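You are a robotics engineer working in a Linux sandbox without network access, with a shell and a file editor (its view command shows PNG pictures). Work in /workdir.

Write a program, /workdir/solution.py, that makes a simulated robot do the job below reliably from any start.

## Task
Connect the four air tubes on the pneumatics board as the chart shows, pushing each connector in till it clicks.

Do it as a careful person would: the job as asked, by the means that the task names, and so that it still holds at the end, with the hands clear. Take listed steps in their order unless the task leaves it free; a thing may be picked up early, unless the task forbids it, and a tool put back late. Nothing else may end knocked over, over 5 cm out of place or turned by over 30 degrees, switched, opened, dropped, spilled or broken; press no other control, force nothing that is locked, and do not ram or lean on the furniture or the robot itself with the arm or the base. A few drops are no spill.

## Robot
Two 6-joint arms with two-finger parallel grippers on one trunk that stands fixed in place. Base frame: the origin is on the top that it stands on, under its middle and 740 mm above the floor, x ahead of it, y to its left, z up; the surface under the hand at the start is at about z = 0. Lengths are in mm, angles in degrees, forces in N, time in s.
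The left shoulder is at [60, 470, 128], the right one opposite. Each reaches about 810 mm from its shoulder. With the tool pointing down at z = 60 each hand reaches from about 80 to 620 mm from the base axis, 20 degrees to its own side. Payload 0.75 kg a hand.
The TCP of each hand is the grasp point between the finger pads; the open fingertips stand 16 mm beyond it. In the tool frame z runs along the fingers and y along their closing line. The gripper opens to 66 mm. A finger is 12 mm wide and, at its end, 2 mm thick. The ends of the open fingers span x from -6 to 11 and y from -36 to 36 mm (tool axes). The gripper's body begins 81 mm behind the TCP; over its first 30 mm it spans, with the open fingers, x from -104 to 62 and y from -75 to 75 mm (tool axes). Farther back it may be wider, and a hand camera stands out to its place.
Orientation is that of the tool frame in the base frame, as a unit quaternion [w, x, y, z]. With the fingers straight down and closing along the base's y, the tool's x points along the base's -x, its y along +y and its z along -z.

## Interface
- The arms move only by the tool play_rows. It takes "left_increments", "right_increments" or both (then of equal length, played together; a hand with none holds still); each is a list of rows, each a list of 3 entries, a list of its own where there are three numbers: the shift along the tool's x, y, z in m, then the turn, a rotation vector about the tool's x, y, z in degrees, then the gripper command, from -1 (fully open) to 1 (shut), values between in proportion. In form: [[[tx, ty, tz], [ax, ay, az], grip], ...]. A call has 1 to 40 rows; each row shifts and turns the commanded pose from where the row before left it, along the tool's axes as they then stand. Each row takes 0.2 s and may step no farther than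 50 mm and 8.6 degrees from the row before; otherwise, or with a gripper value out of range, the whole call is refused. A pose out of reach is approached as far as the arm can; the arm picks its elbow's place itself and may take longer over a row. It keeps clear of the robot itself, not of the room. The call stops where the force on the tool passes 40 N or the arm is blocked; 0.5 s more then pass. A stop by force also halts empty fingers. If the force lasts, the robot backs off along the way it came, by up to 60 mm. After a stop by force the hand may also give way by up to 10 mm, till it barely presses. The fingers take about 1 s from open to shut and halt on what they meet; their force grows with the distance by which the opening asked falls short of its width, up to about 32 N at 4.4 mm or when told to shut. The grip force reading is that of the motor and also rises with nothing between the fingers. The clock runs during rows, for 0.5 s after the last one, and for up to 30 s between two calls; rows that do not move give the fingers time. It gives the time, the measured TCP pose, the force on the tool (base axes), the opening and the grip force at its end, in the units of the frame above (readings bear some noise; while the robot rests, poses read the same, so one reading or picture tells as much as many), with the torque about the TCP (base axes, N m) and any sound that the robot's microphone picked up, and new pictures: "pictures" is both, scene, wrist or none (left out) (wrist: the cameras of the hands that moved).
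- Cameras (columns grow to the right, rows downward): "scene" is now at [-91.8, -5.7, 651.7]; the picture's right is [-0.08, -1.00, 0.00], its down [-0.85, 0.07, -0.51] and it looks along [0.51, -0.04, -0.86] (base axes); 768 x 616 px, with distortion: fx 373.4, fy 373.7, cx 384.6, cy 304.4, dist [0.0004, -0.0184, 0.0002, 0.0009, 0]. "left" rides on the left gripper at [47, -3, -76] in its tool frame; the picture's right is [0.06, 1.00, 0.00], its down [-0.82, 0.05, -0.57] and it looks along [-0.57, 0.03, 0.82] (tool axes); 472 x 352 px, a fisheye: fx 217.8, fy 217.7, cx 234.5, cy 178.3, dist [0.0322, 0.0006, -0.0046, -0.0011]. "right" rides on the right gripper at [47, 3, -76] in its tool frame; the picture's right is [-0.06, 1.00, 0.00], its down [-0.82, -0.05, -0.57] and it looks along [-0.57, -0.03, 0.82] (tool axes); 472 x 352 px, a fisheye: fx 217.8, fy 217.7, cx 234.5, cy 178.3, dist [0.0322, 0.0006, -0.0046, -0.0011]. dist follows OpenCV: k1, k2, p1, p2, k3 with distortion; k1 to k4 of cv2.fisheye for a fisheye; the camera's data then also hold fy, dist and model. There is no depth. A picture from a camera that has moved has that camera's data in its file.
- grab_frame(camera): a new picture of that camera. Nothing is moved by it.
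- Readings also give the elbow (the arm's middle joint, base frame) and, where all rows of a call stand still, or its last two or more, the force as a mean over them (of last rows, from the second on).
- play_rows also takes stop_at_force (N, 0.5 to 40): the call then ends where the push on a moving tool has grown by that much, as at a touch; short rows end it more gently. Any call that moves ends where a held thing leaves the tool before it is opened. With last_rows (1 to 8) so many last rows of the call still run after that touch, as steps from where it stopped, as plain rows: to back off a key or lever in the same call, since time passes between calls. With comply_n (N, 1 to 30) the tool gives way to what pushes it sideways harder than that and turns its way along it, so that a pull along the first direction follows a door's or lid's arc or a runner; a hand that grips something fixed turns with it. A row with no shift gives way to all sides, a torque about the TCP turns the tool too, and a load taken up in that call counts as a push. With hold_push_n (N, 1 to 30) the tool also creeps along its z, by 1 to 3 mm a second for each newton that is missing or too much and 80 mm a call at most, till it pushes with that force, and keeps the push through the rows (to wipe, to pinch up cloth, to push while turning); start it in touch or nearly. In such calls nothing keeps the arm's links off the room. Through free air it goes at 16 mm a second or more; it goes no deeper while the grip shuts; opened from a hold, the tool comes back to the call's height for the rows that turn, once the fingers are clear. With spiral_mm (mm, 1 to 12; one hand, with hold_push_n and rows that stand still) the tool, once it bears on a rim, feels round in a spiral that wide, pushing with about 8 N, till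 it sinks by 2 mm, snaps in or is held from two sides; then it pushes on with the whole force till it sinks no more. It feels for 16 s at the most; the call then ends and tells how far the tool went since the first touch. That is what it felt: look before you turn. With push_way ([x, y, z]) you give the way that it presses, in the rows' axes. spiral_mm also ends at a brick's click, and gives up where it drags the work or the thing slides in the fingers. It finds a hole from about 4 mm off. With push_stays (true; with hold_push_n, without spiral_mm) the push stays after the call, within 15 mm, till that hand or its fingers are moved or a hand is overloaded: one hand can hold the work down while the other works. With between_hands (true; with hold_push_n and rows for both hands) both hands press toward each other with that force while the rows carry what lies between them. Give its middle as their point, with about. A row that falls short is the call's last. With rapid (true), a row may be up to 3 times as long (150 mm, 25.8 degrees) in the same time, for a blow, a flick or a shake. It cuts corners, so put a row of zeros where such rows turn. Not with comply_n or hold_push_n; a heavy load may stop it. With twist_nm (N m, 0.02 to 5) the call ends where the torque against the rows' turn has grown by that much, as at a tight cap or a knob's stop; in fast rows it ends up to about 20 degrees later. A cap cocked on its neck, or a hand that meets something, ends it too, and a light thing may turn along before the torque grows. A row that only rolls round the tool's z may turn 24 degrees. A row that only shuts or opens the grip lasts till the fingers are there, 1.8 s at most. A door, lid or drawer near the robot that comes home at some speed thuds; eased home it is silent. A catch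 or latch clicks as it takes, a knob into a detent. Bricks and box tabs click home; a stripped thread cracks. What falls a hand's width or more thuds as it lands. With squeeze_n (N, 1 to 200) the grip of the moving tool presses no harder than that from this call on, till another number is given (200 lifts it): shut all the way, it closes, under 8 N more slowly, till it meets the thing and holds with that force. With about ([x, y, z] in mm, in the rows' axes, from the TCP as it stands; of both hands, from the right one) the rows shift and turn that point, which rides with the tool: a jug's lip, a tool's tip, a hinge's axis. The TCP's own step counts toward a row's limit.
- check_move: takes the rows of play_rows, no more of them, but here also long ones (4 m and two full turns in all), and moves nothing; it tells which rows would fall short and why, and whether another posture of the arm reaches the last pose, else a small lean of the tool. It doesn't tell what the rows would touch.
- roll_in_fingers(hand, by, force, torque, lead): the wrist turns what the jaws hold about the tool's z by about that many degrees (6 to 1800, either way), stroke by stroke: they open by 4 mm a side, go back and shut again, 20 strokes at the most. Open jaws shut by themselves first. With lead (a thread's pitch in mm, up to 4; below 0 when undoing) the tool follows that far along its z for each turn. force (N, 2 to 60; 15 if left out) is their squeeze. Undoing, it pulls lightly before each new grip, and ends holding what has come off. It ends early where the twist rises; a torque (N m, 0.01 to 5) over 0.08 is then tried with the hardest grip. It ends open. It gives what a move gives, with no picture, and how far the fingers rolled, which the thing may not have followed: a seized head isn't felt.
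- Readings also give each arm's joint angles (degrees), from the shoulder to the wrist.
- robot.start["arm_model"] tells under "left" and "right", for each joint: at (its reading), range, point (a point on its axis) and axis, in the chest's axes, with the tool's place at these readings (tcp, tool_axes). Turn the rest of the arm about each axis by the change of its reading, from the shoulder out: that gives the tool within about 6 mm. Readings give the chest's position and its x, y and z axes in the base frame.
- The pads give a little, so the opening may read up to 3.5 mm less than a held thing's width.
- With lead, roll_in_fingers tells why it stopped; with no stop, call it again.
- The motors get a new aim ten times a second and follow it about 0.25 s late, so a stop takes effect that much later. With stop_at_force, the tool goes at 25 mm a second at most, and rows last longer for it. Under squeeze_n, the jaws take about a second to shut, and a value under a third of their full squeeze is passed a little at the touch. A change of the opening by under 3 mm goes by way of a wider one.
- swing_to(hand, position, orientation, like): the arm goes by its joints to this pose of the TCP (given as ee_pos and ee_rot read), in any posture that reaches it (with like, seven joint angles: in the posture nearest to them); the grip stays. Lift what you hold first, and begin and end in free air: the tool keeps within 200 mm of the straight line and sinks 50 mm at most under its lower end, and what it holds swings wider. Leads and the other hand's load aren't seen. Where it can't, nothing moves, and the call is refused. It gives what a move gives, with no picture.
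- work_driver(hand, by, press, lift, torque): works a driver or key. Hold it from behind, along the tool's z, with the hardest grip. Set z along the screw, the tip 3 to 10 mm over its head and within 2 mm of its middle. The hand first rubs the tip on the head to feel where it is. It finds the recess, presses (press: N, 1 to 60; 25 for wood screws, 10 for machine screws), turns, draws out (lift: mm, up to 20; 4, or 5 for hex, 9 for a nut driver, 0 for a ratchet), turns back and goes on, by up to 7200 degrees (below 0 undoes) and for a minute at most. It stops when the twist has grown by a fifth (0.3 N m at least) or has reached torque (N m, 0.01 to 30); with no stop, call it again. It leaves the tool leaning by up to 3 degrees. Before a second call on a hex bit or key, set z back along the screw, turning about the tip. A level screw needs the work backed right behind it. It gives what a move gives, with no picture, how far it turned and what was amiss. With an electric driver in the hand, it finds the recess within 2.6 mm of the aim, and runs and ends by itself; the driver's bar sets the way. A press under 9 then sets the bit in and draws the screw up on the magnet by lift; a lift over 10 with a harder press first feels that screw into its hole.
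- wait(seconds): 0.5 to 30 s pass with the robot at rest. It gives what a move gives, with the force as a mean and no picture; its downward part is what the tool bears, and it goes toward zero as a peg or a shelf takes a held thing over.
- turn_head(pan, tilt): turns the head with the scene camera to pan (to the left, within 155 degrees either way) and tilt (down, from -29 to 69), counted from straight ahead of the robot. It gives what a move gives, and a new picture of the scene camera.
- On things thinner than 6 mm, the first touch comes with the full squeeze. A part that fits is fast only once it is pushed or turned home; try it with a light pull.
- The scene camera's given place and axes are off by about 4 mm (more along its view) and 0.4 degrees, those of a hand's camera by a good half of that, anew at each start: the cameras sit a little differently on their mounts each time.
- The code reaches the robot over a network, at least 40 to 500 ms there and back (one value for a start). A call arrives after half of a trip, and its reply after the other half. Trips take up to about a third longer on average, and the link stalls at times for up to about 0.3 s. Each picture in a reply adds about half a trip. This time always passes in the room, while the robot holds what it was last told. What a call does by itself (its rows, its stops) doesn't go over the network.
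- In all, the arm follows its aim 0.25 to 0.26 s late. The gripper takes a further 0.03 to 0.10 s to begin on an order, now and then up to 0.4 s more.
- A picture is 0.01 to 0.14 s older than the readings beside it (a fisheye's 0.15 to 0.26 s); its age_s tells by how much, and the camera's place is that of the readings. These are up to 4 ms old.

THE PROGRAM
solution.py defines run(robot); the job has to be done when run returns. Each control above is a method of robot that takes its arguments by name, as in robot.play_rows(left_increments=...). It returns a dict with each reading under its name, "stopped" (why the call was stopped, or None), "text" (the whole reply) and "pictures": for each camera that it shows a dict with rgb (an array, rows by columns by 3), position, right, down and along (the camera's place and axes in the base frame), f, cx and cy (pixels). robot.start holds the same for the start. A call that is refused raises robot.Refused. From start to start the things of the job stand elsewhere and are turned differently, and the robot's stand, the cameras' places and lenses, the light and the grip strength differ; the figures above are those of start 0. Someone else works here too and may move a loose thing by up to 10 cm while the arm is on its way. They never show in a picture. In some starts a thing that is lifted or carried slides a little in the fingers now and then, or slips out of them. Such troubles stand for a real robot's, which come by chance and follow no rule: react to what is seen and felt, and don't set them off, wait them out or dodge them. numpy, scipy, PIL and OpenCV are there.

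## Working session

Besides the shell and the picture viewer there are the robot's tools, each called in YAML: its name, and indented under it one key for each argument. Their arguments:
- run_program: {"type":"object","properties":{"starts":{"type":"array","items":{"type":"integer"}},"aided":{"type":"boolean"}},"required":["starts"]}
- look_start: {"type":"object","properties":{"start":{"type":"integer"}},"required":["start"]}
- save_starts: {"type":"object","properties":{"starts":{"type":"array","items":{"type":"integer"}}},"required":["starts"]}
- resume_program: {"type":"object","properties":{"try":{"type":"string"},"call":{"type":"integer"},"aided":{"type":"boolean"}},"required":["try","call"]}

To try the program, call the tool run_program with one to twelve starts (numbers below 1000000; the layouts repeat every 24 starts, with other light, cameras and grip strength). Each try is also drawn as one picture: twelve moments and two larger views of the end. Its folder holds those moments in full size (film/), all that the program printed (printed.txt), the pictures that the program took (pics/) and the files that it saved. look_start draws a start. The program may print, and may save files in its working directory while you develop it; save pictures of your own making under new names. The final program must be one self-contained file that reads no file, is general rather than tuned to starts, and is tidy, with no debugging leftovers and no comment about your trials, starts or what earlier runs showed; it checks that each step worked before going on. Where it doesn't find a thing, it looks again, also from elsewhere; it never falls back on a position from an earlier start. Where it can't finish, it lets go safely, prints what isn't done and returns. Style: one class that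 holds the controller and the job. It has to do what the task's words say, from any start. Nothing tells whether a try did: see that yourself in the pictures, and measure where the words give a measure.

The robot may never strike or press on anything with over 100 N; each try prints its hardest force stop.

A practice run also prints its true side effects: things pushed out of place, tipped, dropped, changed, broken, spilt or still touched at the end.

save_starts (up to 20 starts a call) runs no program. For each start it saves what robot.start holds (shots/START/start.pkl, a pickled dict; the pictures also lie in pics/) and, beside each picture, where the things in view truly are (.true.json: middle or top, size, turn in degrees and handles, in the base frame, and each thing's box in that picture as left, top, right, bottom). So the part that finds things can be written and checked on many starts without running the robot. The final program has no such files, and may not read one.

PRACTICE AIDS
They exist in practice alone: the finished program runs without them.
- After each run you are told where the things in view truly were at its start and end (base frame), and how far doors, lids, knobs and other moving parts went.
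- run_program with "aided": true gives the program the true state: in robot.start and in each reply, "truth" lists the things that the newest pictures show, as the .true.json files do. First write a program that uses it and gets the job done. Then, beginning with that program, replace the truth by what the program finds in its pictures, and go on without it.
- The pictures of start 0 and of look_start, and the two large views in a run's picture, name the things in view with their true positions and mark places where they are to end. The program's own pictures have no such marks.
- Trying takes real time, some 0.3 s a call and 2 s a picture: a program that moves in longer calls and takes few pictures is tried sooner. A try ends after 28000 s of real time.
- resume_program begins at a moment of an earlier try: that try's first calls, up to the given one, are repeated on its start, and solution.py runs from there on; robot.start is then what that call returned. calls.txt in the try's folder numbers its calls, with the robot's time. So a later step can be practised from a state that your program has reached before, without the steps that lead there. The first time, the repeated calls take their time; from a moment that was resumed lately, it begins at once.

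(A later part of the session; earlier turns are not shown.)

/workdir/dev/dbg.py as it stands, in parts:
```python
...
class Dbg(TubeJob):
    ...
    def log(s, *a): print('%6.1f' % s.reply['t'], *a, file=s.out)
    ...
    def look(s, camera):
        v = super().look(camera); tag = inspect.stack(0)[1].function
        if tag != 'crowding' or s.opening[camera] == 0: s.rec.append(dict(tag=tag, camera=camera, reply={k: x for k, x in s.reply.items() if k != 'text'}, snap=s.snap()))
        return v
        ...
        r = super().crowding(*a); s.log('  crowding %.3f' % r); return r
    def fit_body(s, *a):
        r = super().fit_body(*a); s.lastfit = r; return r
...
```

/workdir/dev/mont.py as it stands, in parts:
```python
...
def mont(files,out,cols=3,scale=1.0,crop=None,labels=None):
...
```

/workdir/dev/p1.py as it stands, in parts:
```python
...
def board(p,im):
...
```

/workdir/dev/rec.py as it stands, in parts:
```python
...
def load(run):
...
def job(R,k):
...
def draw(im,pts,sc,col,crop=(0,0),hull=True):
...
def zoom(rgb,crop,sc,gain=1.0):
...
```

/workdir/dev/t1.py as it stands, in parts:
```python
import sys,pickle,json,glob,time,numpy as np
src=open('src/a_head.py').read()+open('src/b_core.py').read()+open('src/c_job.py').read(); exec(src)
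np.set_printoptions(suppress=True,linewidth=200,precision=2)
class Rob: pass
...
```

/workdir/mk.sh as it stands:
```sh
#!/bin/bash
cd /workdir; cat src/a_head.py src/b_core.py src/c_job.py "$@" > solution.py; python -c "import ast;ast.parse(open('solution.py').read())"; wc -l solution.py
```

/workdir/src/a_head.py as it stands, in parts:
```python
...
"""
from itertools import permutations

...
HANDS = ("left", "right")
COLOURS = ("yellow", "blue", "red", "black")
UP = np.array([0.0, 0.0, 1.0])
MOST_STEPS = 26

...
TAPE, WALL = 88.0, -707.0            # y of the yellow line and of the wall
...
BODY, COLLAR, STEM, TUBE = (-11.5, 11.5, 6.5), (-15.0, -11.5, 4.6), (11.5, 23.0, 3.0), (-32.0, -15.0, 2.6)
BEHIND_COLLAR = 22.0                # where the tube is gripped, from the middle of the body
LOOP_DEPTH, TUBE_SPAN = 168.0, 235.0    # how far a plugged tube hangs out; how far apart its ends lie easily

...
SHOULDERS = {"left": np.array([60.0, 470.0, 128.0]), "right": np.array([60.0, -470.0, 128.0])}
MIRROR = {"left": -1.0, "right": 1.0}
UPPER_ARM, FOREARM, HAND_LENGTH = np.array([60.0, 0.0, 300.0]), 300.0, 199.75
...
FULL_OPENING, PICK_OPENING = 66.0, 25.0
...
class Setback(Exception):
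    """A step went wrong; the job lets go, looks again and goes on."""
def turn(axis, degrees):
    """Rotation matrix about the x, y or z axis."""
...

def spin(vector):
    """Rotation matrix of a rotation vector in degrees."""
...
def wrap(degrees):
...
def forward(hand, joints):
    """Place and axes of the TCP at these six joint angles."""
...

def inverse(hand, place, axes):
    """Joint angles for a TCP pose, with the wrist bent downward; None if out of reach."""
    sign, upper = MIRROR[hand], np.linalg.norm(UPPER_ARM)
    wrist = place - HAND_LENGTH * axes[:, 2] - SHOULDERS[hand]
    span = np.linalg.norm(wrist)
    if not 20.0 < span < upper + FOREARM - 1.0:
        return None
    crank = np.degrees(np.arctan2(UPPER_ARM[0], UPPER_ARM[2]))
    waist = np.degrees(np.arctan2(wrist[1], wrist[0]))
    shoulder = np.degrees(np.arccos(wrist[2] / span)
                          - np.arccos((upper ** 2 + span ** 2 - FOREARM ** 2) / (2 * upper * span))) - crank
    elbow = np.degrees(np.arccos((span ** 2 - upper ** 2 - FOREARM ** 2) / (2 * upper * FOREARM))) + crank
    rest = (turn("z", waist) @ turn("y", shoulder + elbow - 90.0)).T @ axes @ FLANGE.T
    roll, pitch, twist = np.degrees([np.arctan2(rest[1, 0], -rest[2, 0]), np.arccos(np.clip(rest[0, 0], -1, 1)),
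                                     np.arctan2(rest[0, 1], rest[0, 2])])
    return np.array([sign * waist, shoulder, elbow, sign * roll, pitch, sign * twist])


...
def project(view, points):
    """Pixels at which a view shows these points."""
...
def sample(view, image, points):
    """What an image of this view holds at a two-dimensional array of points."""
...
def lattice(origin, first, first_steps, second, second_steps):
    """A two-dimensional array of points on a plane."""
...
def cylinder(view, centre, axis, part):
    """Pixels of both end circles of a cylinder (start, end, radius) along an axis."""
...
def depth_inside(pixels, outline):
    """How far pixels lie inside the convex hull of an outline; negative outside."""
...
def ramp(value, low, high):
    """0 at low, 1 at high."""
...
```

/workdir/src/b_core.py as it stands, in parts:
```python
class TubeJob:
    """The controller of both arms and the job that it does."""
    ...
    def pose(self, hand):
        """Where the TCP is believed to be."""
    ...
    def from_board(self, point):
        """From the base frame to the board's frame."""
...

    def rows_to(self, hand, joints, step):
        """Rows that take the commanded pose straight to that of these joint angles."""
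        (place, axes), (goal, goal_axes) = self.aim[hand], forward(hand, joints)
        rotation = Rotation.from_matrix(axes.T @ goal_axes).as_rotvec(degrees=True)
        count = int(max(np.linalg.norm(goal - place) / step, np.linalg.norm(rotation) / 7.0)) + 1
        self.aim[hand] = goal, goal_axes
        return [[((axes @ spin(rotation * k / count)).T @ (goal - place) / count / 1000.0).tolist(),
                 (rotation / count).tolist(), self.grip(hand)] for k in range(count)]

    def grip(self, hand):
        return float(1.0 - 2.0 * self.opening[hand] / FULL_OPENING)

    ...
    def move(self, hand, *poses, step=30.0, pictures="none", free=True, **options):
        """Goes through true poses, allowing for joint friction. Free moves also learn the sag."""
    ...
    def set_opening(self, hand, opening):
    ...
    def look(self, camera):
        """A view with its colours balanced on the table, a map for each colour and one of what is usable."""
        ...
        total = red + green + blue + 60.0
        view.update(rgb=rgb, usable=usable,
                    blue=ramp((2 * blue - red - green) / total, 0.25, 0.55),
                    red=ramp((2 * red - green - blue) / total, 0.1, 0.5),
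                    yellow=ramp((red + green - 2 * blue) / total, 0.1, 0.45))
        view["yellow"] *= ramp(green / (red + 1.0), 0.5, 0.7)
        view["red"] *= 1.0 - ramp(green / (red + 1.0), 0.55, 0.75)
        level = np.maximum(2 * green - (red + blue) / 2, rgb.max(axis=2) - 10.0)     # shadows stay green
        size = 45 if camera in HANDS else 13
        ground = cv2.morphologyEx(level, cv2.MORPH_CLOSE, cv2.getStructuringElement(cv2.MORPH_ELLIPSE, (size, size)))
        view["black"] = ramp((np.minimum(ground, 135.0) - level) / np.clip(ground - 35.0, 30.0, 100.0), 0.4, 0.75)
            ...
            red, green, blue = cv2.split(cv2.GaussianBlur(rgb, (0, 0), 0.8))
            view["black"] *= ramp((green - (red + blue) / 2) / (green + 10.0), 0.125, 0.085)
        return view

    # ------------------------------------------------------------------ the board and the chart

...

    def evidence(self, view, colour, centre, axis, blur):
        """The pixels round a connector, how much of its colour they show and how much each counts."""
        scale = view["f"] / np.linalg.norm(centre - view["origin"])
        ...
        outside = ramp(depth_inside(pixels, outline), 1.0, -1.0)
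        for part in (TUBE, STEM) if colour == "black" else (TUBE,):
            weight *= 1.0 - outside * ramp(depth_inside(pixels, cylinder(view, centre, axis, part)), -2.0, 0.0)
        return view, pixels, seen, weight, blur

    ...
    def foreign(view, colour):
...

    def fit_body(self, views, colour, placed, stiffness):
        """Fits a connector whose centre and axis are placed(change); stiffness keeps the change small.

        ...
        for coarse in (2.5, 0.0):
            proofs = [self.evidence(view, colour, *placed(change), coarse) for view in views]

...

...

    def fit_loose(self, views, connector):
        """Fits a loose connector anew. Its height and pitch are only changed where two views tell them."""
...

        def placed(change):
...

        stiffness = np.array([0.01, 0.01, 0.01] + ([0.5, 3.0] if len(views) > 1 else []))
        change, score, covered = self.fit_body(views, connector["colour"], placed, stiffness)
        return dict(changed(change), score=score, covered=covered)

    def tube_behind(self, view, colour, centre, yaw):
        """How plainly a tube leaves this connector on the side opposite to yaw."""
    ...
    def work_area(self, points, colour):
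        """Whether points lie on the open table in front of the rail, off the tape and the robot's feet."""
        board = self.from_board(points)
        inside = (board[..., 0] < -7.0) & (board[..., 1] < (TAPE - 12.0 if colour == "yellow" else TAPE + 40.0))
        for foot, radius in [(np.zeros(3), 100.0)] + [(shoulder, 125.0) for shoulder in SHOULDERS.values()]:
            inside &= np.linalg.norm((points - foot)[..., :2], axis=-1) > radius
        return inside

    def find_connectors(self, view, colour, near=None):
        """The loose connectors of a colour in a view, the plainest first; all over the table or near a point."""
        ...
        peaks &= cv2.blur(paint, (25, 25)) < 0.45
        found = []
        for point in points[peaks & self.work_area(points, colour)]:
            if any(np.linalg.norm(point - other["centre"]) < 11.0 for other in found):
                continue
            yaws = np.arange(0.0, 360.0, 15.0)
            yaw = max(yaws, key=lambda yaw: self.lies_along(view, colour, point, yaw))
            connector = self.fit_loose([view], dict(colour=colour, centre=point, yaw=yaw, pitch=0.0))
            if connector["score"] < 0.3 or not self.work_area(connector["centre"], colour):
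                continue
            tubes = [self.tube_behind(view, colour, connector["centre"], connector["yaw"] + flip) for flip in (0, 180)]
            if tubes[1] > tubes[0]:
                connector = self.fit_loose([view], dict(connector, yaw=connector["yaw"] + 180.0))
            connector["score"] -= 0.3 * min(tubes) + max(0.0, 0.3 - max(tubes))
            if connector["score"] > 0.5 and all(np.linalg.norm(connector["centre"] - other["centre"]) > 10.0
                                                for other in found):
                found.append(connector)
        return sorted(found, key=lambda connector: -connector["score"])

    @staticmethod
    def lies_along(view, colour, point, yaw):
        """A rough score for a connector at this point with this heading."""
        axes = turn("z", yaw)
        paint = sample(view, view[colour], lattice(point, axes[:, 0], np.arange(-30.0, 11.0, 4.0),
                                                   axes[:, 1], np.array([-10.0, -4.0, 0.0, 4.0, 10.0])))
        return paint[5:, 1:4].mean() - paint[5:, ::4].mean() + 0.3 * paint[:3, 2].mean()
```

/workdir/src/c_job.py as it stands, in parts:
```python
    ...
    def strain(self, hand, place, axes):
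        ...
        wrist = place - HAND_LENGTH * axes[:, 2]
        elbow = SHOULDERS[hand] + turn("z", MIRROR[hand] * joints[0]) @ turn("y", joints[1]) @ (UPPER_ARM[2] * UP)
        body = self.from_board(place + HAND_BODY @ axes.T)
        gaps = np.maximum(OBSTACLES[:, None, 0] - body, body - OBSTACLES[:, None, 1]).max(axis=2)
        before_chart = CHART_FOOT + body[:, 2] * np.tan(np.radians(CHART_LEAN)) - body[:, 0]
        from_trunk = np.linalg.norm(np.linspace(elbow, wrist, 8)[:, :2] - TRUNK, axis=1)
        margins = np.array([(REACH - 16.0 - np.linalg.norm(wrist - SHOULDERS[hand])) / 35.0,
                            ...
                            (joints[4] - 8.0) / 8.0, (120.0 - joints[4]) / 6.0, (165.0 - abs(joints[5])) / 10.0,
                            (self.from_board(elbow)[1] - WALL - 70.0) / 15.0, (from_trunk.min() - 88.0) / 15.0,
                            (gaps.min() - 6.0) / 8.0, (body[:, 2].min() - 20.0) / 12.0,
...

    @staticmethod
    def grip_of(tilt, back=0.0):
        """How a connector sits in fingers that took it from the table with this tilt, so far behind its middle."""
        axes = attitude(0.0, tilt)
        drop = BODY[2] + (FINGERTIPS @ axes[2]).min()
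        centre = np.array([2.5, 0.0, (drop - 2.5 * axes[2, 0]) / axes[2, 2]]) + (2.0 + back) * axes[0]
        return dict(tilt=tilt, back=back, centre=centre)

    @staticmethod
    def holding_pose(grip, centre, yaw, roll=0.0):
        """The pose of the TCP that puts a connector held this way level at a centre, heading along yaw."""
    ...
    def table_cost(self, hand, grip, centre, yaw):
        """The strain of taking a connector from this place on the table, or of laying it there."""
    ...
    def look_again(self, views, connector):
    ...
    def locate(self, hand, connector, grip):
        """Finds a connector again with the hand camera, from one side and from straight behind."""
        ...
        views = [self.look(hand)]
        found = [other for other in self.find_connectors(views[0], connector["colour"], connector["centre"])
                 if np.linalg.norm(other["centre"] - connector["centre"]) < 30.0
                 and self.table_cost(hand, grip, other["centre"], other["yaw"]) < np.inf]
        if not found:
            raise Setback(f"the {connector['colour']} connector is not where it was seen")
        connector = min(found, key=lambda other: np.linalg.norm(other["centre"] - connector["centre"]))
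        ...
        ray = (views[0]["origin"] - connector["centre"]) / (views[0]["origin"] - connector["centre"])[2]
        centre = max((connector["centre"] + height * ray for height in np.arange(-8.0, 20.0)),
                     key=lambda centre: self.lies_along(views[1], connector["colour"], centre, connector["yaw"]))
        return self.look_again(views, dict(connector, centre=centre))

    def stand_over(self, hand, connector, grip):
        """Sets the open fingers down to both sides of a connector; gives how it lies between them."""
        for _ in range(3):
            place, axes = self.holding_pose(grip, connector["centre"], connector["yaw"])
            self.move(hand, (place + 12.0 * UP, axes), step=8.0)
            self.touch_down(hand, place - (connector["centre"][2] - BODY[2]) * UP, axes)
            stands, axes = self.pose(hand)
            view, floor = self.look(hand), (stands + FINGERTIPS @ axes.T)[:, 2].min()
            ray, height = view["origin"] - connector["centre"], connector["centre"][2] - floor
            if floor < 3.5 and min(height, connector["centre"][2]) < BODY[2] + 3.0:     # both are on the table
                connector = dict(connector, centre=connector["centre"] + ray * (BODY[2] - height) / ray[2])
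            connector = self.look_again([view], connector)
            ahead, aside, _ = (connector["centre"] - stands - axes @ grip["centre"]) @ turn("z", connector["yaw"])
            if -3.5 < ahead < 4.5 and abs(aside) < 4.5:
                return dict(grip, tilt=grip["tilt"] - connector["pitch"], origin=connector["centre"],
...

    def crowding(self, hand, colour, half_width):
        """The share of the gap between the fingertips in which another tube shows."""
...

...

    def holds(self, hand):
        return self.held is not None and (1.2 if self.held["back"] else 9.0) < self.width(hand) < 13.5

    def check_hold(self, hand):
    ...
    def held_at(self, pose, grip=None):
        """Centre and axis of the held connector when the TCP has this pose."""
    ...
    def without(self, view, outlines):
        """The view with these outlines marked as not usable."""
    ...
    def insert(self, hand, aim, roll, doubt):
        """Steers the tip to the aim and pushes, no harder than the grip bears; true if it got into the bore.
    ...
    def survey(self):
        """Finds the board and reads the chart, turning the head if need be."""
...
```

View /workdir/v/m.png

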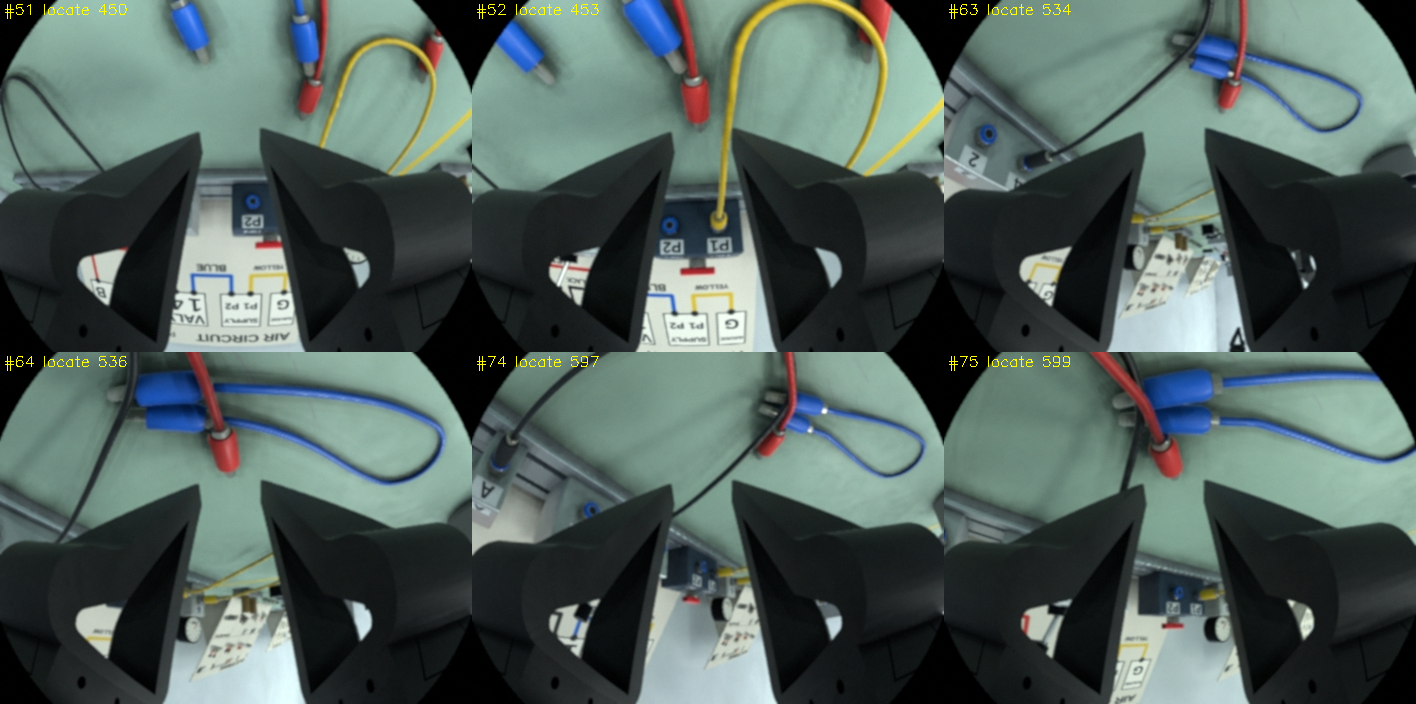

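```bash
cd /workdir && python - <<'E'
p='src/b_core.py'; s=open(p).read()
old=s[s.index('    def rows_to('):s.index('    def grip(self')]
s=s.replace(old,'''    def wall_gap(self, hand, joints):
        """How far the top of the upper arm is from the wall."""
        return self.from_board(elbow_at(hand, joints))[1] - WALL

    def off_the_wall(self, hand, place, axes):
        """A commanded place, shifted outward where the arm would lean back against the wall."""
        joints = inverse(hand, place, axes)
        while joints is not None and joints[1] < 0.0 and self.wall_gap(hand, joints) < 62.0:
            joints = joints + [0.0, 0.5, -0.5, 0.0, 0.0, 0.0]
            place = forward(hand, joints)[0]
        return place

    def rows_to(self, hand, joints, step):
        """Rows that take the commanded pose straight to that of these joint angles."""
        (start, start_axes), (goal, goal_axes) = self.aim[hand], forward(hand, joints)
        rotation = Rotation.from_matrix(start_axes.T @ goal_axes).as_rotvec(degrees=True)
        count = int(max(np.linalg.norm(goal - start) / step, np.linalg.norm(rotation) / 7.0)) + 1
        rows = []
        for share in np.arange(1.0, count + 1.0) / count:
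            (last, last_axes), axes = self.aim[hand], start_axes @ spin(rotation * share)
            place = start + share * (goal - start)
            self.aim[hand] = self.off_the_wall(hand, place, axes) if share < 1.0 else place, axes
            rows.append([((self.aim[hand][0] - last) @ last_axes / 1000.0).tolist(), (rotation / count).tolist(),
                         self.grip(hand)])
        return rows

''')
s=s.replace('''    def evidence(self, view, colour, centre, axis, blur):
        """The pixels round a connector, how much of its colour they show and how much each counts."""''','''    def evidence(self, view, colour, centre, axis, blur, mate):
        """The pixels round a connector, how much of its colour they show and how much each counts.

        With mate 1 or -1, the other end of the tube lies close along its left or right side.
        """''')
s=s.replace('''        for part in (TUBE, STEM) if colour == "black" else (TUBE,):
            weight *= 1.0 - outside * ramp(depth_inside(pixels, cylinder(view, centre, axis, part)), -2.0, 0.0)
''','''        others = [cylinder(view, centre, axis, part) for part in ((TUBE, STEM) if colour == "black" else (TUBE,))]
        if mate:
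            others.append(cylinder(view, centre + 14.0 * mate * np.cross(UP, axis), axis, (-30.0, 30.0, 8.0)))
        for other in others:
            weight *= 1.0 - outside * ramp(depth_inside(pixels, other), -2.0, 0.0)
''')
s=s.replace('''    def fit_body(self, views, colour, placed, stiffness):''','''    def fit_body(self, views, colour, placed, stiffness, mate=0):''')
s=s.replace('''self.evidence(view, colour, *placed(change), coarse) for''','''self.evidence(view, colour, *placed(change), coarse, mate) for''')
s=s.replace('''self.fit_body(views, connector["colour"], placed, stiffness)''','''self.fit_body(views, connector["colour"], placed, stiffness, connector["mate"])''')
old=s[s.index('        found = []\n        for point in points[peaks'):s.index('    @staticmethod\n    def lies_along')]
s=s.replace(old,'''        found = []
        for point in points[peaks & self.work_area(points, colour)]:
            if any(np.linalg.norm(point - other["centre"]) < 11.0 for other in found):
                continue
            fits = [self.connector_at(view, colour, point)]
            if fits[0]["score"] < 0.75 and sample(view, view[colour], point + DISC).mean() > 0.4:
                fits += [self.connector_at(view, colour, point, mate) for mate in (1, -1)]
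            for fit in sorted(fits, key=lambda fit: -fit["score"]):
                if fit["score"] > 0.5 and all(np.linalg.norm(fit["centre"] - one["centre"]) > 10.0 for one in found):
                    found.append(fit)
        return sorted(found, key=lambda connector: -connector["score"])

    def connector_at(self, view, colour, point, mate=0):
        """The connector that fits a spot of colour best; with mate, as one of two that lie side by side."""
        def start(yaw):
            return point - BODY[2] * mate * turn("z", yaw)[:, 1]

        yaw = max(np.arange(0.0, 360.0, 15.0), key=lambda yaw: self.lies_along(view, colour, point, yaw, mate != 0))
        fit = self.fit_loose([view], dict(colour=colour, centre=start(yaw), yaw=yaw, pitch=0.0, mate=mate))
        if fit["score"] < 0.3 or not self.work_area(fit["centre"], colour):
            return dict(fit, score=0.0)
        tubes = [self.tube_behind(view, colour, fit["centre"], fit["yaw"] + flip) for flip in (0, 180)]
        if tubes[1] > tubes[0]:
            fit = self.fit_loose([view], dict(fit, yaw=fit["yaw"] + 180.0, mate=-mate))
        return dict(fit, score=fit["score"] - 0.3 * min(tubes) - max(0.0, 0.3 - max(tubes)) - 0.15 * abs(mate))

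''')
old=s[s.index('    @staticmethod\n    def lies_along'):]
s=s.replace(old,'''    @staticmethod
    def lies_along(view, colour, point, yaw, pair=False):
        """A rough score for a connector, or a pair side by side, at this point with this heading."""
        axes = turn("z", yaw)
        across = np.array([-17.0, -7.0, 0.0, 7.0, 17.0] if pair else [-10.0, -4.0, 0.0, 4.0, 10.0])
        along = np.arange(-30.0, 11.0, 4.0)
        paint = sample(view, view[colour], lattice(point, axes[:, 0], along, axes[:, 1], across))
        tubes = paint[:3, 1:4].max(axis=1).mean() if pair else 0.3 * paint[:3, 2].mean()
        return paint[5:, 1:4].mean() - paint[5:, ::4].mean() + tubes
''')
open(p,'w').write(s)

p='src/a_head.py'; s=open(p).read()
s=s.replace('''def inverse(hand''','''def elbow_at(hand, joints):
    """The top of the upper arm."""
    return SHOULDERS[hand] + turn("z", MIRROR[hand] * joints[0]) @ turn("y", joints[1]) @ (UPPER_ARM[2] * UP)


def inverse(hand''')
s=s.replace('''LOOP_DEPTH, TUBE_SPAN''','''DISC = np.array([[[x, y, 0.0] for x in range(-12, 13, 3) for y in range(-12, 13, 3) if np.hypot(x, y) < 13.0]])
LOOP_DEPTH, TUBE_SPAN''')
open(p,'w').write(s)

p='src/c_job.py'; s=open(p).read()
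s=s.replace('''        elbow = SHOULDERS[hand] + turn("z", MIRROR[hand] * joints[0]) @ turn("y", joints[1]) @ (UPPER_ARM[2] * UP)
''','')
s=s.replace('np.linspace(elbow, wrist, 8)','np.linspace(elbow_at(hand, joints), wrist, 8)')
s=s.replace('(self.from_board(elbow)[1] - WALL - 70.0) / 15.0','(self.wall_gap(hand, joints) - 70.0) / 15.0')
s=s.replace('''        return self.look_again(views, dict(connector, centre=centre))
''','''        return self.look_again(views, dict(connector, centre=centre))

    def finger_room(self, hand, connector, grip):
        """How far to the right and to the left of a connector the fingers can come down beside other things."""
        view, (place, axes) = self.look(hand), self.holding_pose(grip, connector["centre"], connector["yaw"])
        paint = np.max([view[colour] for colour in COLOURS], axis=0) * view["usable"]
        paint = cv2.morphologyEx(paint, cv2.MORPH_OPEN, np.ones((4, 4)))
        radius = TUBE[2] + 1.0 if grip["back"] else BODY[2]
        distances = np.arange(radius + 2.5, PICK_OPENING / 2 + 4.0)
        rooms = []
        for side in (-1.0, 1.0):
            ground = lattice(place + 13.0 * axes[:, 2], side * axes[:, 1], distances, axes[:, 0], np.arange(-6.0, 12.0))
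            taken = distances[sample(view, paint, ground).mean(axis=1) > 0.2]
            rooms.append(np.clip(min(taken, default=np.inf) - 3.5, radius + 1.0, PICK_OPENING / 2))
        return rooms
''')
s=s.replace('''        """Sets the open fingers down to both sides of a connector; gives how it lies between them."""
''','''        """Sets the open fingers down to both sides of a connector; gives how it lies between them."""
        right, left = self.finger_room(hand, connector, grip)
        grip, self.opening[hand] = dict(grip, centre=grip["centre"] + [0.0, (right - left) / 2, 0.0]), right + left
''')
old=s[s.index('    def crowding('):s.index('    def holds(')]
s=s.replace(old,'''    def crowding(self, hand):
        """The share of the gap between the shut fingertips in which another tube shows."""
        view, (place, axes) = self.look(hand), self.pose(hand)
        view = self.without(view, [cylinder(view, *self.held_at((place, axes)), (-17.0, -10.0, 6.0))])
        gap = lattice(place + 13.0 * axes[:, 2], axes[:, 0], np.arange(-6.0, 15.0), axes[:, 1], np.arange(-4.5, 5.0))
        others = self.foreign(view, self.held["colour"]) * view["usable"]
        return sample(view, cv2.morphologyEx(others, cv2.MORPH_OPEN, np.ones((5, 5))), gap).mean()

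    def pick(self, step):
        """Takes a connector from the table; true if another tube is trapped in the fingers with it."""
        hand = step["hand"]
        grip = self.stand_over(hand, self.locate(hand, step, step["grip"]), step["grip"])
        self.held = dict(grip, colour=step["colour"], port=step["port"])
        self.set_opening(hand, 0.0)
        self.check_hold(hand)
        place, axes = self.pose(hand)
        self.move(hand, (place + 35.0 * UP, axes), step=10.0, pictures="wrist")
        self.check_hold(hand)
        return self.crowding(hand) > 0.12

''')
open(p,'w').write(s)
p='dev/dbg.py'; s=open(p).read()
s=s.replace("if tag != 'crowding' or s.opening[camera] == 0:","if tag != 'finger_room':")
s=s.replace("    def fit_body(s, *a):","""    def finger_room(s, *a):
        r = super().finger_room(*a)
        if min(r) < 12.4: s.log('  room', np.array(r), 'mate', a[1]['mate'])
        return r
    def fit_body(s, *a):""")
open(p,'w').write(s)
E
cat > dev/t9.py <<'E'
import sys; sys.path.insert(0,'dev')
from rec import *
# usage: t9.py run colour k...   detections of a colour in recorded looks
R=load(sys.argv[1]); col=sys.argv[2]; ims=[];L=[]
for k in [int(a) for a in sys.argv[3:]]:
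    j=job(R,k); v=j.look(R[k]['camera']); t0=time.time(); F=j.find_connectors(v,col)
    print(k,R[k]['tag'],'%.1fs'%(time.time()-t0),[(tuple(np.round(f['centre'][:2]).astype(int).tolist()),int(f['yaw']),f['mate'],round(float(f['score']),2)) for f in F])
    if F:
        c=project(v,F[0]['centre'])[0].astype(int); r=20 if R[k]['camera']=='scene' else 60; c=np.maximum(c,r); crop=(c[0]-r,c[1]-r,c[0]+r,c[1]+r)
        im=zoom(np.pad(v['rgb'],((0,99),(0,99),(0,0))),crop,120/r,1.25)
        for f in F:
            for part in (BODY,STEM): draw(im,cylinder(v,f['centre'],turn('z',f['yaw'])[:,0],part),120/r,(255,255,255),crop[:2])
        ims.append(im); L.append(str(k))
if ims: mont(ims,'v/m.png',6,1.0,None,L)
E
python - <<'E'
import pickle
for r in ('019_start10','019_start21'):
    R=pickle.load(open(f'/workdir/runs/{r}/rec.pkl','rb')); print([k for k,x in enumerate(R) if x['camera']=='scene'])
E
python dev/t9.py 019_start10 blue 56 63 64 67 74 75 79 91 112; cp v/m.png v/m1.png;  python dev/t9.py 019_start21 black 39 51 65 77 78 79 80 82 84 86 88
```

```text
[0, 8, 12, 17, 22, 26, 32, 38, 44, 50, 56, 67, 79, 91, 98, 105, 112]
[0, 8, 12, 16, 22, 28, 33, 39, 51, 65, 77, 79, 81, 83, 85, 87, 89, 91, 93, 95, 97, 99, 101, 108, 110, 111, 112, 114]
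56 run 0.1s [((266, -236), -29, 1, 0.84), ((270, -224), -34, -1, 0.83)]
63 locate 0.2s [((271, -217), -38, -1, 0.7), ((266, -227), -19, 1, 0.58)]
64 locate 0.4s [((271, -219), -37, -1, 0.82), ((266, -230), -29, 1, 0.77), ((236, -401), 145, 1, 0.53)]
67 run 0.1s [((260, -243), -34, 1, 0.84), ((268, -233), -54, -1, 0.83)]
74 locate 0.2s []
75 locate 0.5s [((261, -238), -31, 1, 0.8), ((154, -358), -27, 1, 0.72)]
79 run 0.1s [((254, -246), -38, 1, 0.84), ((261, -235), -50, -1, 0.83)]
91 run 0.1s [((251, -245), -38, 1, 0.84), ((261, -235), -50, -1, 0.84)]
112 run 0.1s [((261, -235), -50, -1, 0.84), ((251, -245), -38, 1, 0.84)]
39 run 0.3s [((192, -214), -116, -1, 0.75), ((182, -201), -97, 1, 0.59)]
51 run 0.2s [((192, -214), -116, -1, 0.76), ((182, -201), -97, 1, 0.58)]
65 run 0.3s [((192, -214), -117, -1, 0.76)]
77 run 0.2s [((193, -212), -116, -1, 0.76)]
78 locate 0.6s [((182, -199), -97, 1, 0.65)]
79 run 0.2s [((193, -212), -116, -1, 0.77)]
80 locate 0.7s [((191, -219), 61, 1, 0.76), ((209, 146), -87, 0, 0.53)]
82 locate 0.4s [((191, -219), -119, -1, 0.66)]
84 locate 0.3s [((191, -218), -120, 0, 0.77)]
86 locate 0.6s [((190, -219), 62, 1, 0.79), ((207, 93), -91, 0, 0.54), ((180, -203), -93, 1, 0.54)]
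88 locate 0.6s [((192, -218), -118, -1, 0.78)]
```

View /workdir/v/m.png

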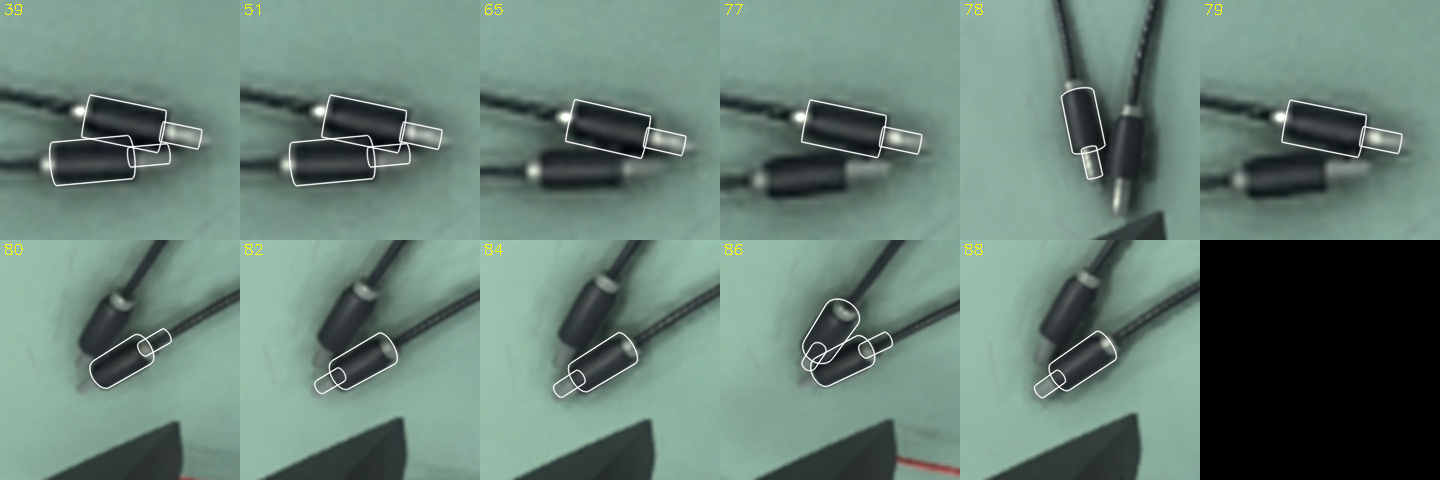

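```bash
cd /workdir && python dev/t1.py | cut -c1-170
```

```text
0 True ylylbububardbard 0.6 0.1 0.6  | yel 0.97 0.97 | blu 0.99 0.98 | red 0.99 0.98 | bla 0.98 0.96 0.65(496,88) 0.50(472,-106)
1 True ylylbububardbard 0.5 0.1 0.4  | yel 0.97 0.97 | blu 0.99 0.98 | red 0.98 0.93 | bla 0.92 0.90
2 True ylylbububardbard 0.4 0.1 0.8  | yel 0.97 0.97 | blu 1.00 0.99 | red 0.99 0.99 | bla 0.93 0.92 0.51(385,-75)
3 True ylylbububardbard 0.4 0.1 0.5  | yel 0.95 0.93 | blu 0.99 0.99 | red 1.00 1.00 | bla 0.99 0.98 0.59(344,-78)
4 True ylylbububardbard 0.5 0.1 0.6  | yel 0.96 0.95 | blu 0.98 0.98 | red 0.99 0.98 | bla 0.97 0.97 0.84(387,74) 0.70(401,74)
5 True ylylbububardbard 0.5 0.1 1.0  | yel 0.98 0.96 | blu 0.99 0.99 | red 0.99 0.99 | bla 0.96 0.93
6 True ylylbububardbard 0.6 0.1 0.5  | yel 0.95 0.94 | blu 0.93 0.92 | red 0.98 0.97 | bla 0.97 0.97 0.84(310,139)
7 True ylylbububardbard 0.5 0.1 0.4  | yel 0.97 0.96 | blu 0.99 0.98 | red 0.99 0.99 | bla 0.98 0.98
8 True ylylbububardbard 0.5 0.1 0.9  | yel 0.97 0.96 | blu 0.99 0.99 | red 1.00 0.99 | bla 0.99 0.96 0.66(316,121) 0.51(327,119)
9 True ylylbububardbard 0.5 0.1 0.5  | yel 0.96 0.94 | blu 0.97 0.96 | red 0.98 0.92 | bla 0.99 0.97
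10 True ylylbububardbard 0.5 0.1 0.9  | yel 0.97 0.97 | blu 0.99 0.98 | red 0.99 0.97 | bla 0.96 0.82 0.62(314,-79) 0.57(305,83) 0.53(308,-98)
11 True ylylbububardbard 0.6 0.1 0.7  | yel 0.97 0.97 | blu 0.98 0.98 | red 0.98 0.97 | bla 0.97 0.95 0.56(368,-64)
12 True ylylbububardbard 0.5 0.1 0.8  | yel 0.96 0.96 | blu 1.00 0.99 | red 0.99 0.96 | bla 0.99 0.98 0.66(308,-46) 0.54(289,133)
13 True ylylbububardbard 0.5 0.1 0.8  | yel 0.95 0.95 0.61(102,24) | blu 0.96 0.96 | red 0.87 0.80 | bla 0.98 0.96
14 True ylylbububardbard 0.6 0.1 0.7  | yel 0.95 0.89 | blu 0.97 0.93 | red 0.97 0.97 | bla 0.94 0.92
15 True ylylbububardbard 0.5 0.1 0.4  | yel 0.97 0.96 | blu 0.98 0.97 | red 0.92 0.84 | bla 0.98 0.96
16 True ylylbububardbard 0.6 0.1 0.7  | yel 0.97 0.96 | blu 1.00 0.99 | red 1.00 0.99 | bla 0.98 0.95
17 True ylylbububardbard 0.5 0.1 0.7  | yel 0.96 0.96 | blu 0.98 0.96 | red 1.00 0.97 | bla 0.95 0.95 0.61(360,-23) 0.61(348,144) 0.56(157,54)
18 True ylylbububardbard 0.5 0.0 0.9  | yel 0.96 0.95 | blu 0.98 0.97 | red 0.99 0.98 | bla 0.97 0.76 0.58(382,150)
19 True ylylbububardbard 0.6 0.1 0.5  | yel 0.94 0.94 | blu 0.97 0.85 | red 0.85 0.80 | bla 1.00 0.96
20 True ylylbububardbard 0.6 0.1 0.5  | yel 0.96 0.95 | blu 0.99 0.98 | red 0.99 0.98 | bla 0.97 0.97
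21 True ylylbububardbard 0.6 0.1 0.7  | yel 0.97 0.97 | blu 0.99 0.99 | red 0.99 0.99 | bla 0.96 0.95 0.70(156,34)
22 True ylylbububardbard 0.6 0.1 0.7  | yel 0.97 0.96 | blu 0.98 0.98 | red 0.97 0.90 | bla 1.00 0.99 0.57(296,101)
23 True ylylbububardbard 0.5 0.1 0.8  | yel 0.94 0.93 | blu 0.99 0.99 | red 0.99 0.99 | bla 0.98 0.96 0.54(319,-79)
192 [-1.55 -0.69  0.55] [5.48 4.7  1.28] [14.78 14.06  4.73]
```

```bash
cd /workdir && cat > dev/t10.py <<'E'
import sys; sys.path.insert(0,'dev')
from rec import *
ims=[];L=[]
for s in range(24):
    r=Rob(); r.start=pickle.load(open(f'shots/{s}/start.pkl','rb')); j=TubeJob(r); j.survey(); v=j.look('scene')
    for col in COLOURS:
      for f in j.find_connectors(v,col)[2:]:
        c=project(v,f['centre'])[0].astype(int); r=30; c=np.maximum(c,r); crop=(c[0]-r,c[1]-r,c[0]+r,c[1]+r)
        im=zoom(np.pad(v['rgb'],((0,99),(0,99),(0,0))),crop,3,1.25)
        for part in (BODY,STEM): draw(im,cylinder(v,f['centre'],turn('z',f['yaw'])[:,0],part),3,(255,255,255),crop[:2])
        ims.append(im); L.append('%d %d,%d m%d %.2f'%(s,*f['centre'][:2],f['mate'],f['score']))
print(L)
if ims: mont(ims,'v/m.png',8,1.0,None,L)
E
python dev/t10.py
```

```text
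['0 115,-629 m0 0.66', '0 128,-608 m0 0.54', '2 140,-625 m1 0.51', '3 125,-605 m0 0.59', '4 121,-596 m0 0.84', '4 123,-612 m0 0.70', '6 128,-602 m0 0.83', '8 118,-594 m0 0.65', '8 125,-613 m0 0.51', '10 139,-628 m1 0.63', '10 119,-589 m0 0.57', '10 133,-613 m0 0.54', '11 140,-616 m0 0.54', '12 266,-56 m0 0.50', '12 134,-623 m1 0.66', '12 117,-591 m0 0.54', '13 310,-97 m0 0.61', '13 144,-579 m0 0.55', '17 109,-593 m0 0.61', '17 123,-625 m1 0.61', '17 255,-256 m0 0.55', '18 139,-612 m1 0.59', '21 135,-257 m0 0.70', '22 117,-592 m0 0.57', '23 139,-614 m0 0.54']
```

View /workdir/v/m.png

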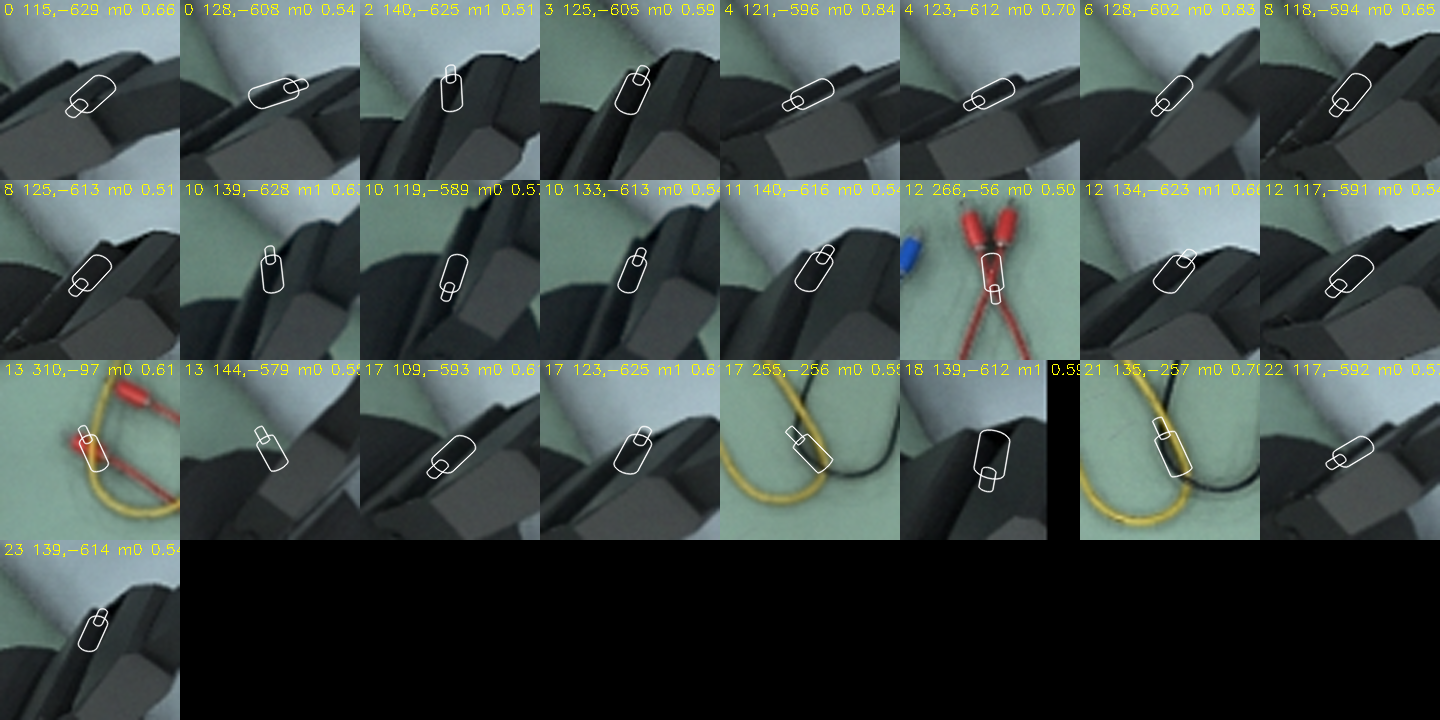

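```bash
cd /workdir && python - <<'E'
p='src/b_core.py'; s=open(p).read()
s=s.replace('size = 45 if camera in HANDS else 13','size = 45 if camera in HANDS else 17')
s=s.replace('''(green + 10.0), 0.125, 0.085)
''','''(green + 10.0), 0.125, 0.085)
        else:
            view["black"] *= ramp(ground, 70.0, 95.0)
''')
s=s.replace('''        return dict(fit, score=fit["score"] - 0.3 * min(tubes) - max(0.0, 0.3 - max(tubes)) - 0.15 * abs(mate))''',
'''        doubt = 0.3 * min(tubes) + max(0.0, 0.3 - max(tubes)) + 0.15 * abs(mate) + 0.3 * fit["covered"]
        return dict(fit, score=fit["score"] - doubt)''')
s=s.replace('''(TAPE - 12.0 if colour == "yellow" else TAPE + 40.0))
''','''(TAPE - 12.0 if colour == "yellow" else TAPE + 40.0))
        inside &= board[..., 1] > WALL + 60.0
''')
open(p,'w').write(s)
p='src/c_job.py'; s=open(p).read()
old=s[s.index('        found = [other for other in self.find_connectors(views[0]'):s.index('        if not found:\n            raise Setback(f"the {connector[\'colour\']} connector is not where')]
s=s.replace(old,'''        found = [one if abs(wrap(one["yaw"] - connector["yaw"])) < 130.0
                 else dict(one, yaw=wrap(one["yaw"] + 180.0), mate=-one["mate"])
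                 for one in self.find_connectors(views[0], connector["colour"], connector["centre"])]
        found = [one for one in found if np.linalg.norm(one["centre"] - connector["centre"]) < 30.0
                 and self.table_cost(hand, grip, one["centre"], one["yaw"]) < np.inf]
''')
open(p,'w').write(s)
E
python dev/t1.py | cut -c1-150 | awk '{$3="";$4="";$5="";$6=""; print}'; python dev/t9.py 019_start21 black 39 51 65 77 79;  python dev/t9.py 019_start10 blue 56 67 79 91 112
```

```text
0 True     | yel 0.97 0.97 | blu 0.99 0.98 | red 0.99 0.98 | bla 0.99 0.97
1 True     | yel 0.97 0.97 | blu 0.99 0.98 | red 0.98 0.93 | bla 0.91 0.91
2 True     | yel 0.97 0.97 | blu 1.00 0.99 | red 0.99 0.99 | bla 0.94 0.94
3 True     | yel 0.94 0.93 | blu 0.99 0.99 | red 1.00 1.00 | bla 0.98 0.95
4 True     | yel 0.96 0.95 | blu 0.98 0.98 | red 0.99 0.98 | bla 0.98 0.98
5 True     | yel 0.98 0.96 | blu 0.99 0.99 | red 0.99 0.99 | bla 0.94 0.91
6 True     | yel 0.95 0.94 | blu 0.93 0.92 | red 0.98 0.97 | bla 0.95 0.95
7 True     | yel 0.97 0.96 | blu 0.99 0.98 | red 0.99 0.99 | bla 0.98 0.97
8 True     | yel 0.97 0.96 | blu 0.99 0.99 | red 1.00 0.99 | bla 0.98 0.96
9 True     | yel 0.96 0.94 | blu 0.97 0.96 | red 0.98 0.92 | bla 0.98 0.95
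10 True     | yel 0.97 0.97 | blu 0.98 0.98 | red 0.99 0.97 | bla 0.95 0.80
11 True     | yel 0.97 0.97 | blu 0.98 0.98 | red 0.98 0.97 | bla 0.94 0.94
12 True     | yel 0.96 0.96 | blu 1.00 0.99 | red 0.99 0.96 | bla 0.98 0.97
13 True     | yel 0.95 0.95 | blu 0.96 0.96 | red 0.87 0.73 | bla 0.96 0.95
14 True     | yel 0.95 0.88 | blu 0.97 0.93 | red 0.97 0.97 | bla 0.92 0.90
15 True     | yel 0.97 0.96 | blu 0.98 0.97 | red 0.92 0.84 | bla 0.96 0.95
16 True     | yel 0.97 0.96 | blu 1.00 0.99 | red 1.00 0.99 | bla 0.98 0.94
17 True     | yel 0.96 0.96 | blu 0.98 0.96 | red 1.00 0.97 | bla 0.94 0.94 0.54(157,54)
18 True     | yel 0.96 0.95 | blu 0.98 0.97 | red 0.99 0.98 | bla 0.97 0.50(7,-176)
19 True     | yel 0.94 0.94 | blu 0.97 0.85 | red 0.85 0.80 | bla 0.99 0.99
20 True     | yel 0.96 0.95 | blu 0.99 0.98 | red 0.99 0.98 | bla 0.98 0.96
21 True     | yel 0.97 0.97 | blu 0.99 0.99 | red 0.99 0.99 | bla 0.96 0.95 0.62(156,34)
22 True     | yel 0.97 0.96 | blu 0.98 0.98 | red 0.97 0.90 | bla 0.99 0.99
23 True     | yel 0.93 0.93 | blu 0.99 0.99 | red 0.99 0.99 | bla 0.98 0.97
192 [-1.61     4.71 12.83] [ 15.12 13.96 176.76]
39 run 0.3s [((192, -214), -117, -1, 0.78), ((182, -201), -99, 1, 0.62)]
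51 run 0.3s [((183, -209), 109, -1, 0.6)]
65 run 0.3s []
77 run 0.2s [((193, -212), -116, -1, 0.77)]
79 run 0.2s [((193, -212), -116, -1, 0.76)]
56 run 0.2s [((266, -236), -29, 1, 0.84), ((270, -224), -34, -1, 0.83)]
67 run 0.2s [((260, -243), -34, 1, 0.84), ((268, -233), -54, -1, 0.83)]
79 run 0.2s [((254, -246), -38, 1, 0.84), ((261, -235), -50, -1, 0.83)]
91 run 0.2s [((251, -245), -38, 1, 0.84), ((261, -235), -50, -1, 0.84)]
112 run 0.2s [((261, -235), -50, -1, 0.84), ((251, -245), -38, 1, 0.84)]
```

```bash
cd /workdir && python - <<'E'
p='src/b_core.py'; s=open(p).read()
old=s[s.index('        def start(yaw):'):s.index('        if fit["score"] < 0.3 or not self.work_area')]
s=s.replace(old,'''        starts = product(point + DISC[0] if mate else [point], np.arange(0.0, 360.0, 15.0))
        centre, yaw = max(starts, key=lambda start: self.lies_along(view, colour, *start, mate))
        fit = self.fit_loose([view], dict(colour=colour, centre=centre, yaw=yaw, pitch=0.0, mate=mate))
''')
old=s[s.index('    @staticmethod\n    def lies_along'):]
s=s.replace(old,'''    @staticmethod
    def lies_along(view, colour, point, yaw, mate):
        """A rough score for a connector at this point with this heading."""
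        axes = turn("z", yaw)
        paint = sample(view, view[colour], lattice(point, axes[:, 0], np.arange(-30.0, 11.0, 4.0),
                                                   axes[:, 1], np.array([-10.0, -4.0, 0.0, 4.0, 10.0])))
        beside = [side for side in (0, 4) if side != 2 + 2 * mate]
        return paint[5:, 1:4].mean() - paint[5:, beside].mean() + 0.3 * paint[:3, 2].mean()
''')
open(p,'w').write(s)
p='src/a_head.py'; s=open(p).read()
s=s.replace('import permutations','import permutations, product').replace('range(-12, 13, 3) for y in range(-12, 13, 3)','range(-12, 13, 4) for y in range(-12, 13, 4)')
open(p,'w').write(s)
p='src/c_job.py'; s=open(p).read()
s=s.replace('''        centre = max((connector["centre"] + height * ray for height in np.arange(-8.0, 20.0)),
                     key=lambda centre: self.lies_along(views[1], connector["colour"], centre, connector["yaw"]))''',
'''        centre = max((connector["centre"] + height * ray for height in np.arange(-8.0, 20.0)),
                     key=lambda at: self.lies_along(views[1], connector["colour"], at, connector["yaw"],
                                                    connector["mate"]))''')
open(p,'w').write(s)
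E
python dev/t9.py 019_start21 black 39 51 65 77 78 79 80 82 84 86 88;  python dev/t9.py 019_start10 blue 56 63 64 67 74 75 79 91 112; python dev/t10.py
```

```text
39 run 0.4s [((192, -214), -117, -1, 0.78), ((182, -201), -100, 1, 0.64)]
51 run 0.3s [((192, -214), -117, -1, 0.79), ((182, -201), -100, 1, 0.64)]
65 run 0.4s [((192, -214), -116, -1, 0.79), ((182, -201), -101, 1, 0.6)]
77 run 0.3s [((193, -212), -117, -1, 0.77), ((184, -207), -67, 1, 0.5)]
78 locate 0.9s [((182, -199), -97, 1, 0.63)]
79 run 0.3s [((193, -212), -116, -1, 0.77)]
80 locate 0.6s [((191, -219), -121, -1, 0.76), ((209, 146), -87, 0, 0.53)]
82 locate 0.5s [((191, -219), -119, -1, 0.78)]
84 locate 0.4s [((191, -218), -120, 0, 0.77), ((180, -201), -95, 1, 0.69)]
86 locate 0.7s [((182, -216), 111, -1, 0.65)]
88 locate 0.5s [((180, -201), -95, 1, 0.62), ((183, -215), -63, 1, 0.52)]
56 run 0.3s [((266, -236), -29, 1, 0.84)]
63 locate 0.2s [((266, -228), -26, 1, 0.7), ((271, -217), -38, -1, 0.69)]
64 locate 0.6s [((271, -219), -37, -1, 0.81), ((266, -230), -27, 1, 0.79)]
67 run 0.3s [((260, -243), -33, 1, 0.84), ((268, -232), -50, -1, 0.82)]
74 locate 0.2s []
75 locate 0.9s [((261, -238), -31, 1, 0.77)]
79 run 0.3s [((261, -235), -52, -1, 0.83)]
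91 run 0.3s [((261, -235), -50, -1, 0.84), ((252, -245), -36, 1, 0.84)]
112 run 0.3s [((261, -235), -50, -1, 0.84), ((252, -245), -36, 1, 0.84)]
['17 255,-257 m0 0.52', '21 135,-257 m0 0.62']
```

```bash
cd /workdir && sed -i 's/^MOST_STEPS = 26/MOST_STEPS = 32/' src/a_head.py && cat > dev/ok.py <<'E'
import sys,glob,re
# summary of notes per run dir
for d in sorted(glob.glob(f'runs/{sys.argv[1]}*')):
    t=open(d+'/printed.txt').read().strip().split('\n')
    odd=[l for l in t if 'clicked into' not in l and 'better place' not in l]
    print(d[5:],len(t),'|',' ; '.join(l[:70] for l in odd)[:400])
E
./mk.sh dev/dbg.py
```

```text
1429 solution.py
```

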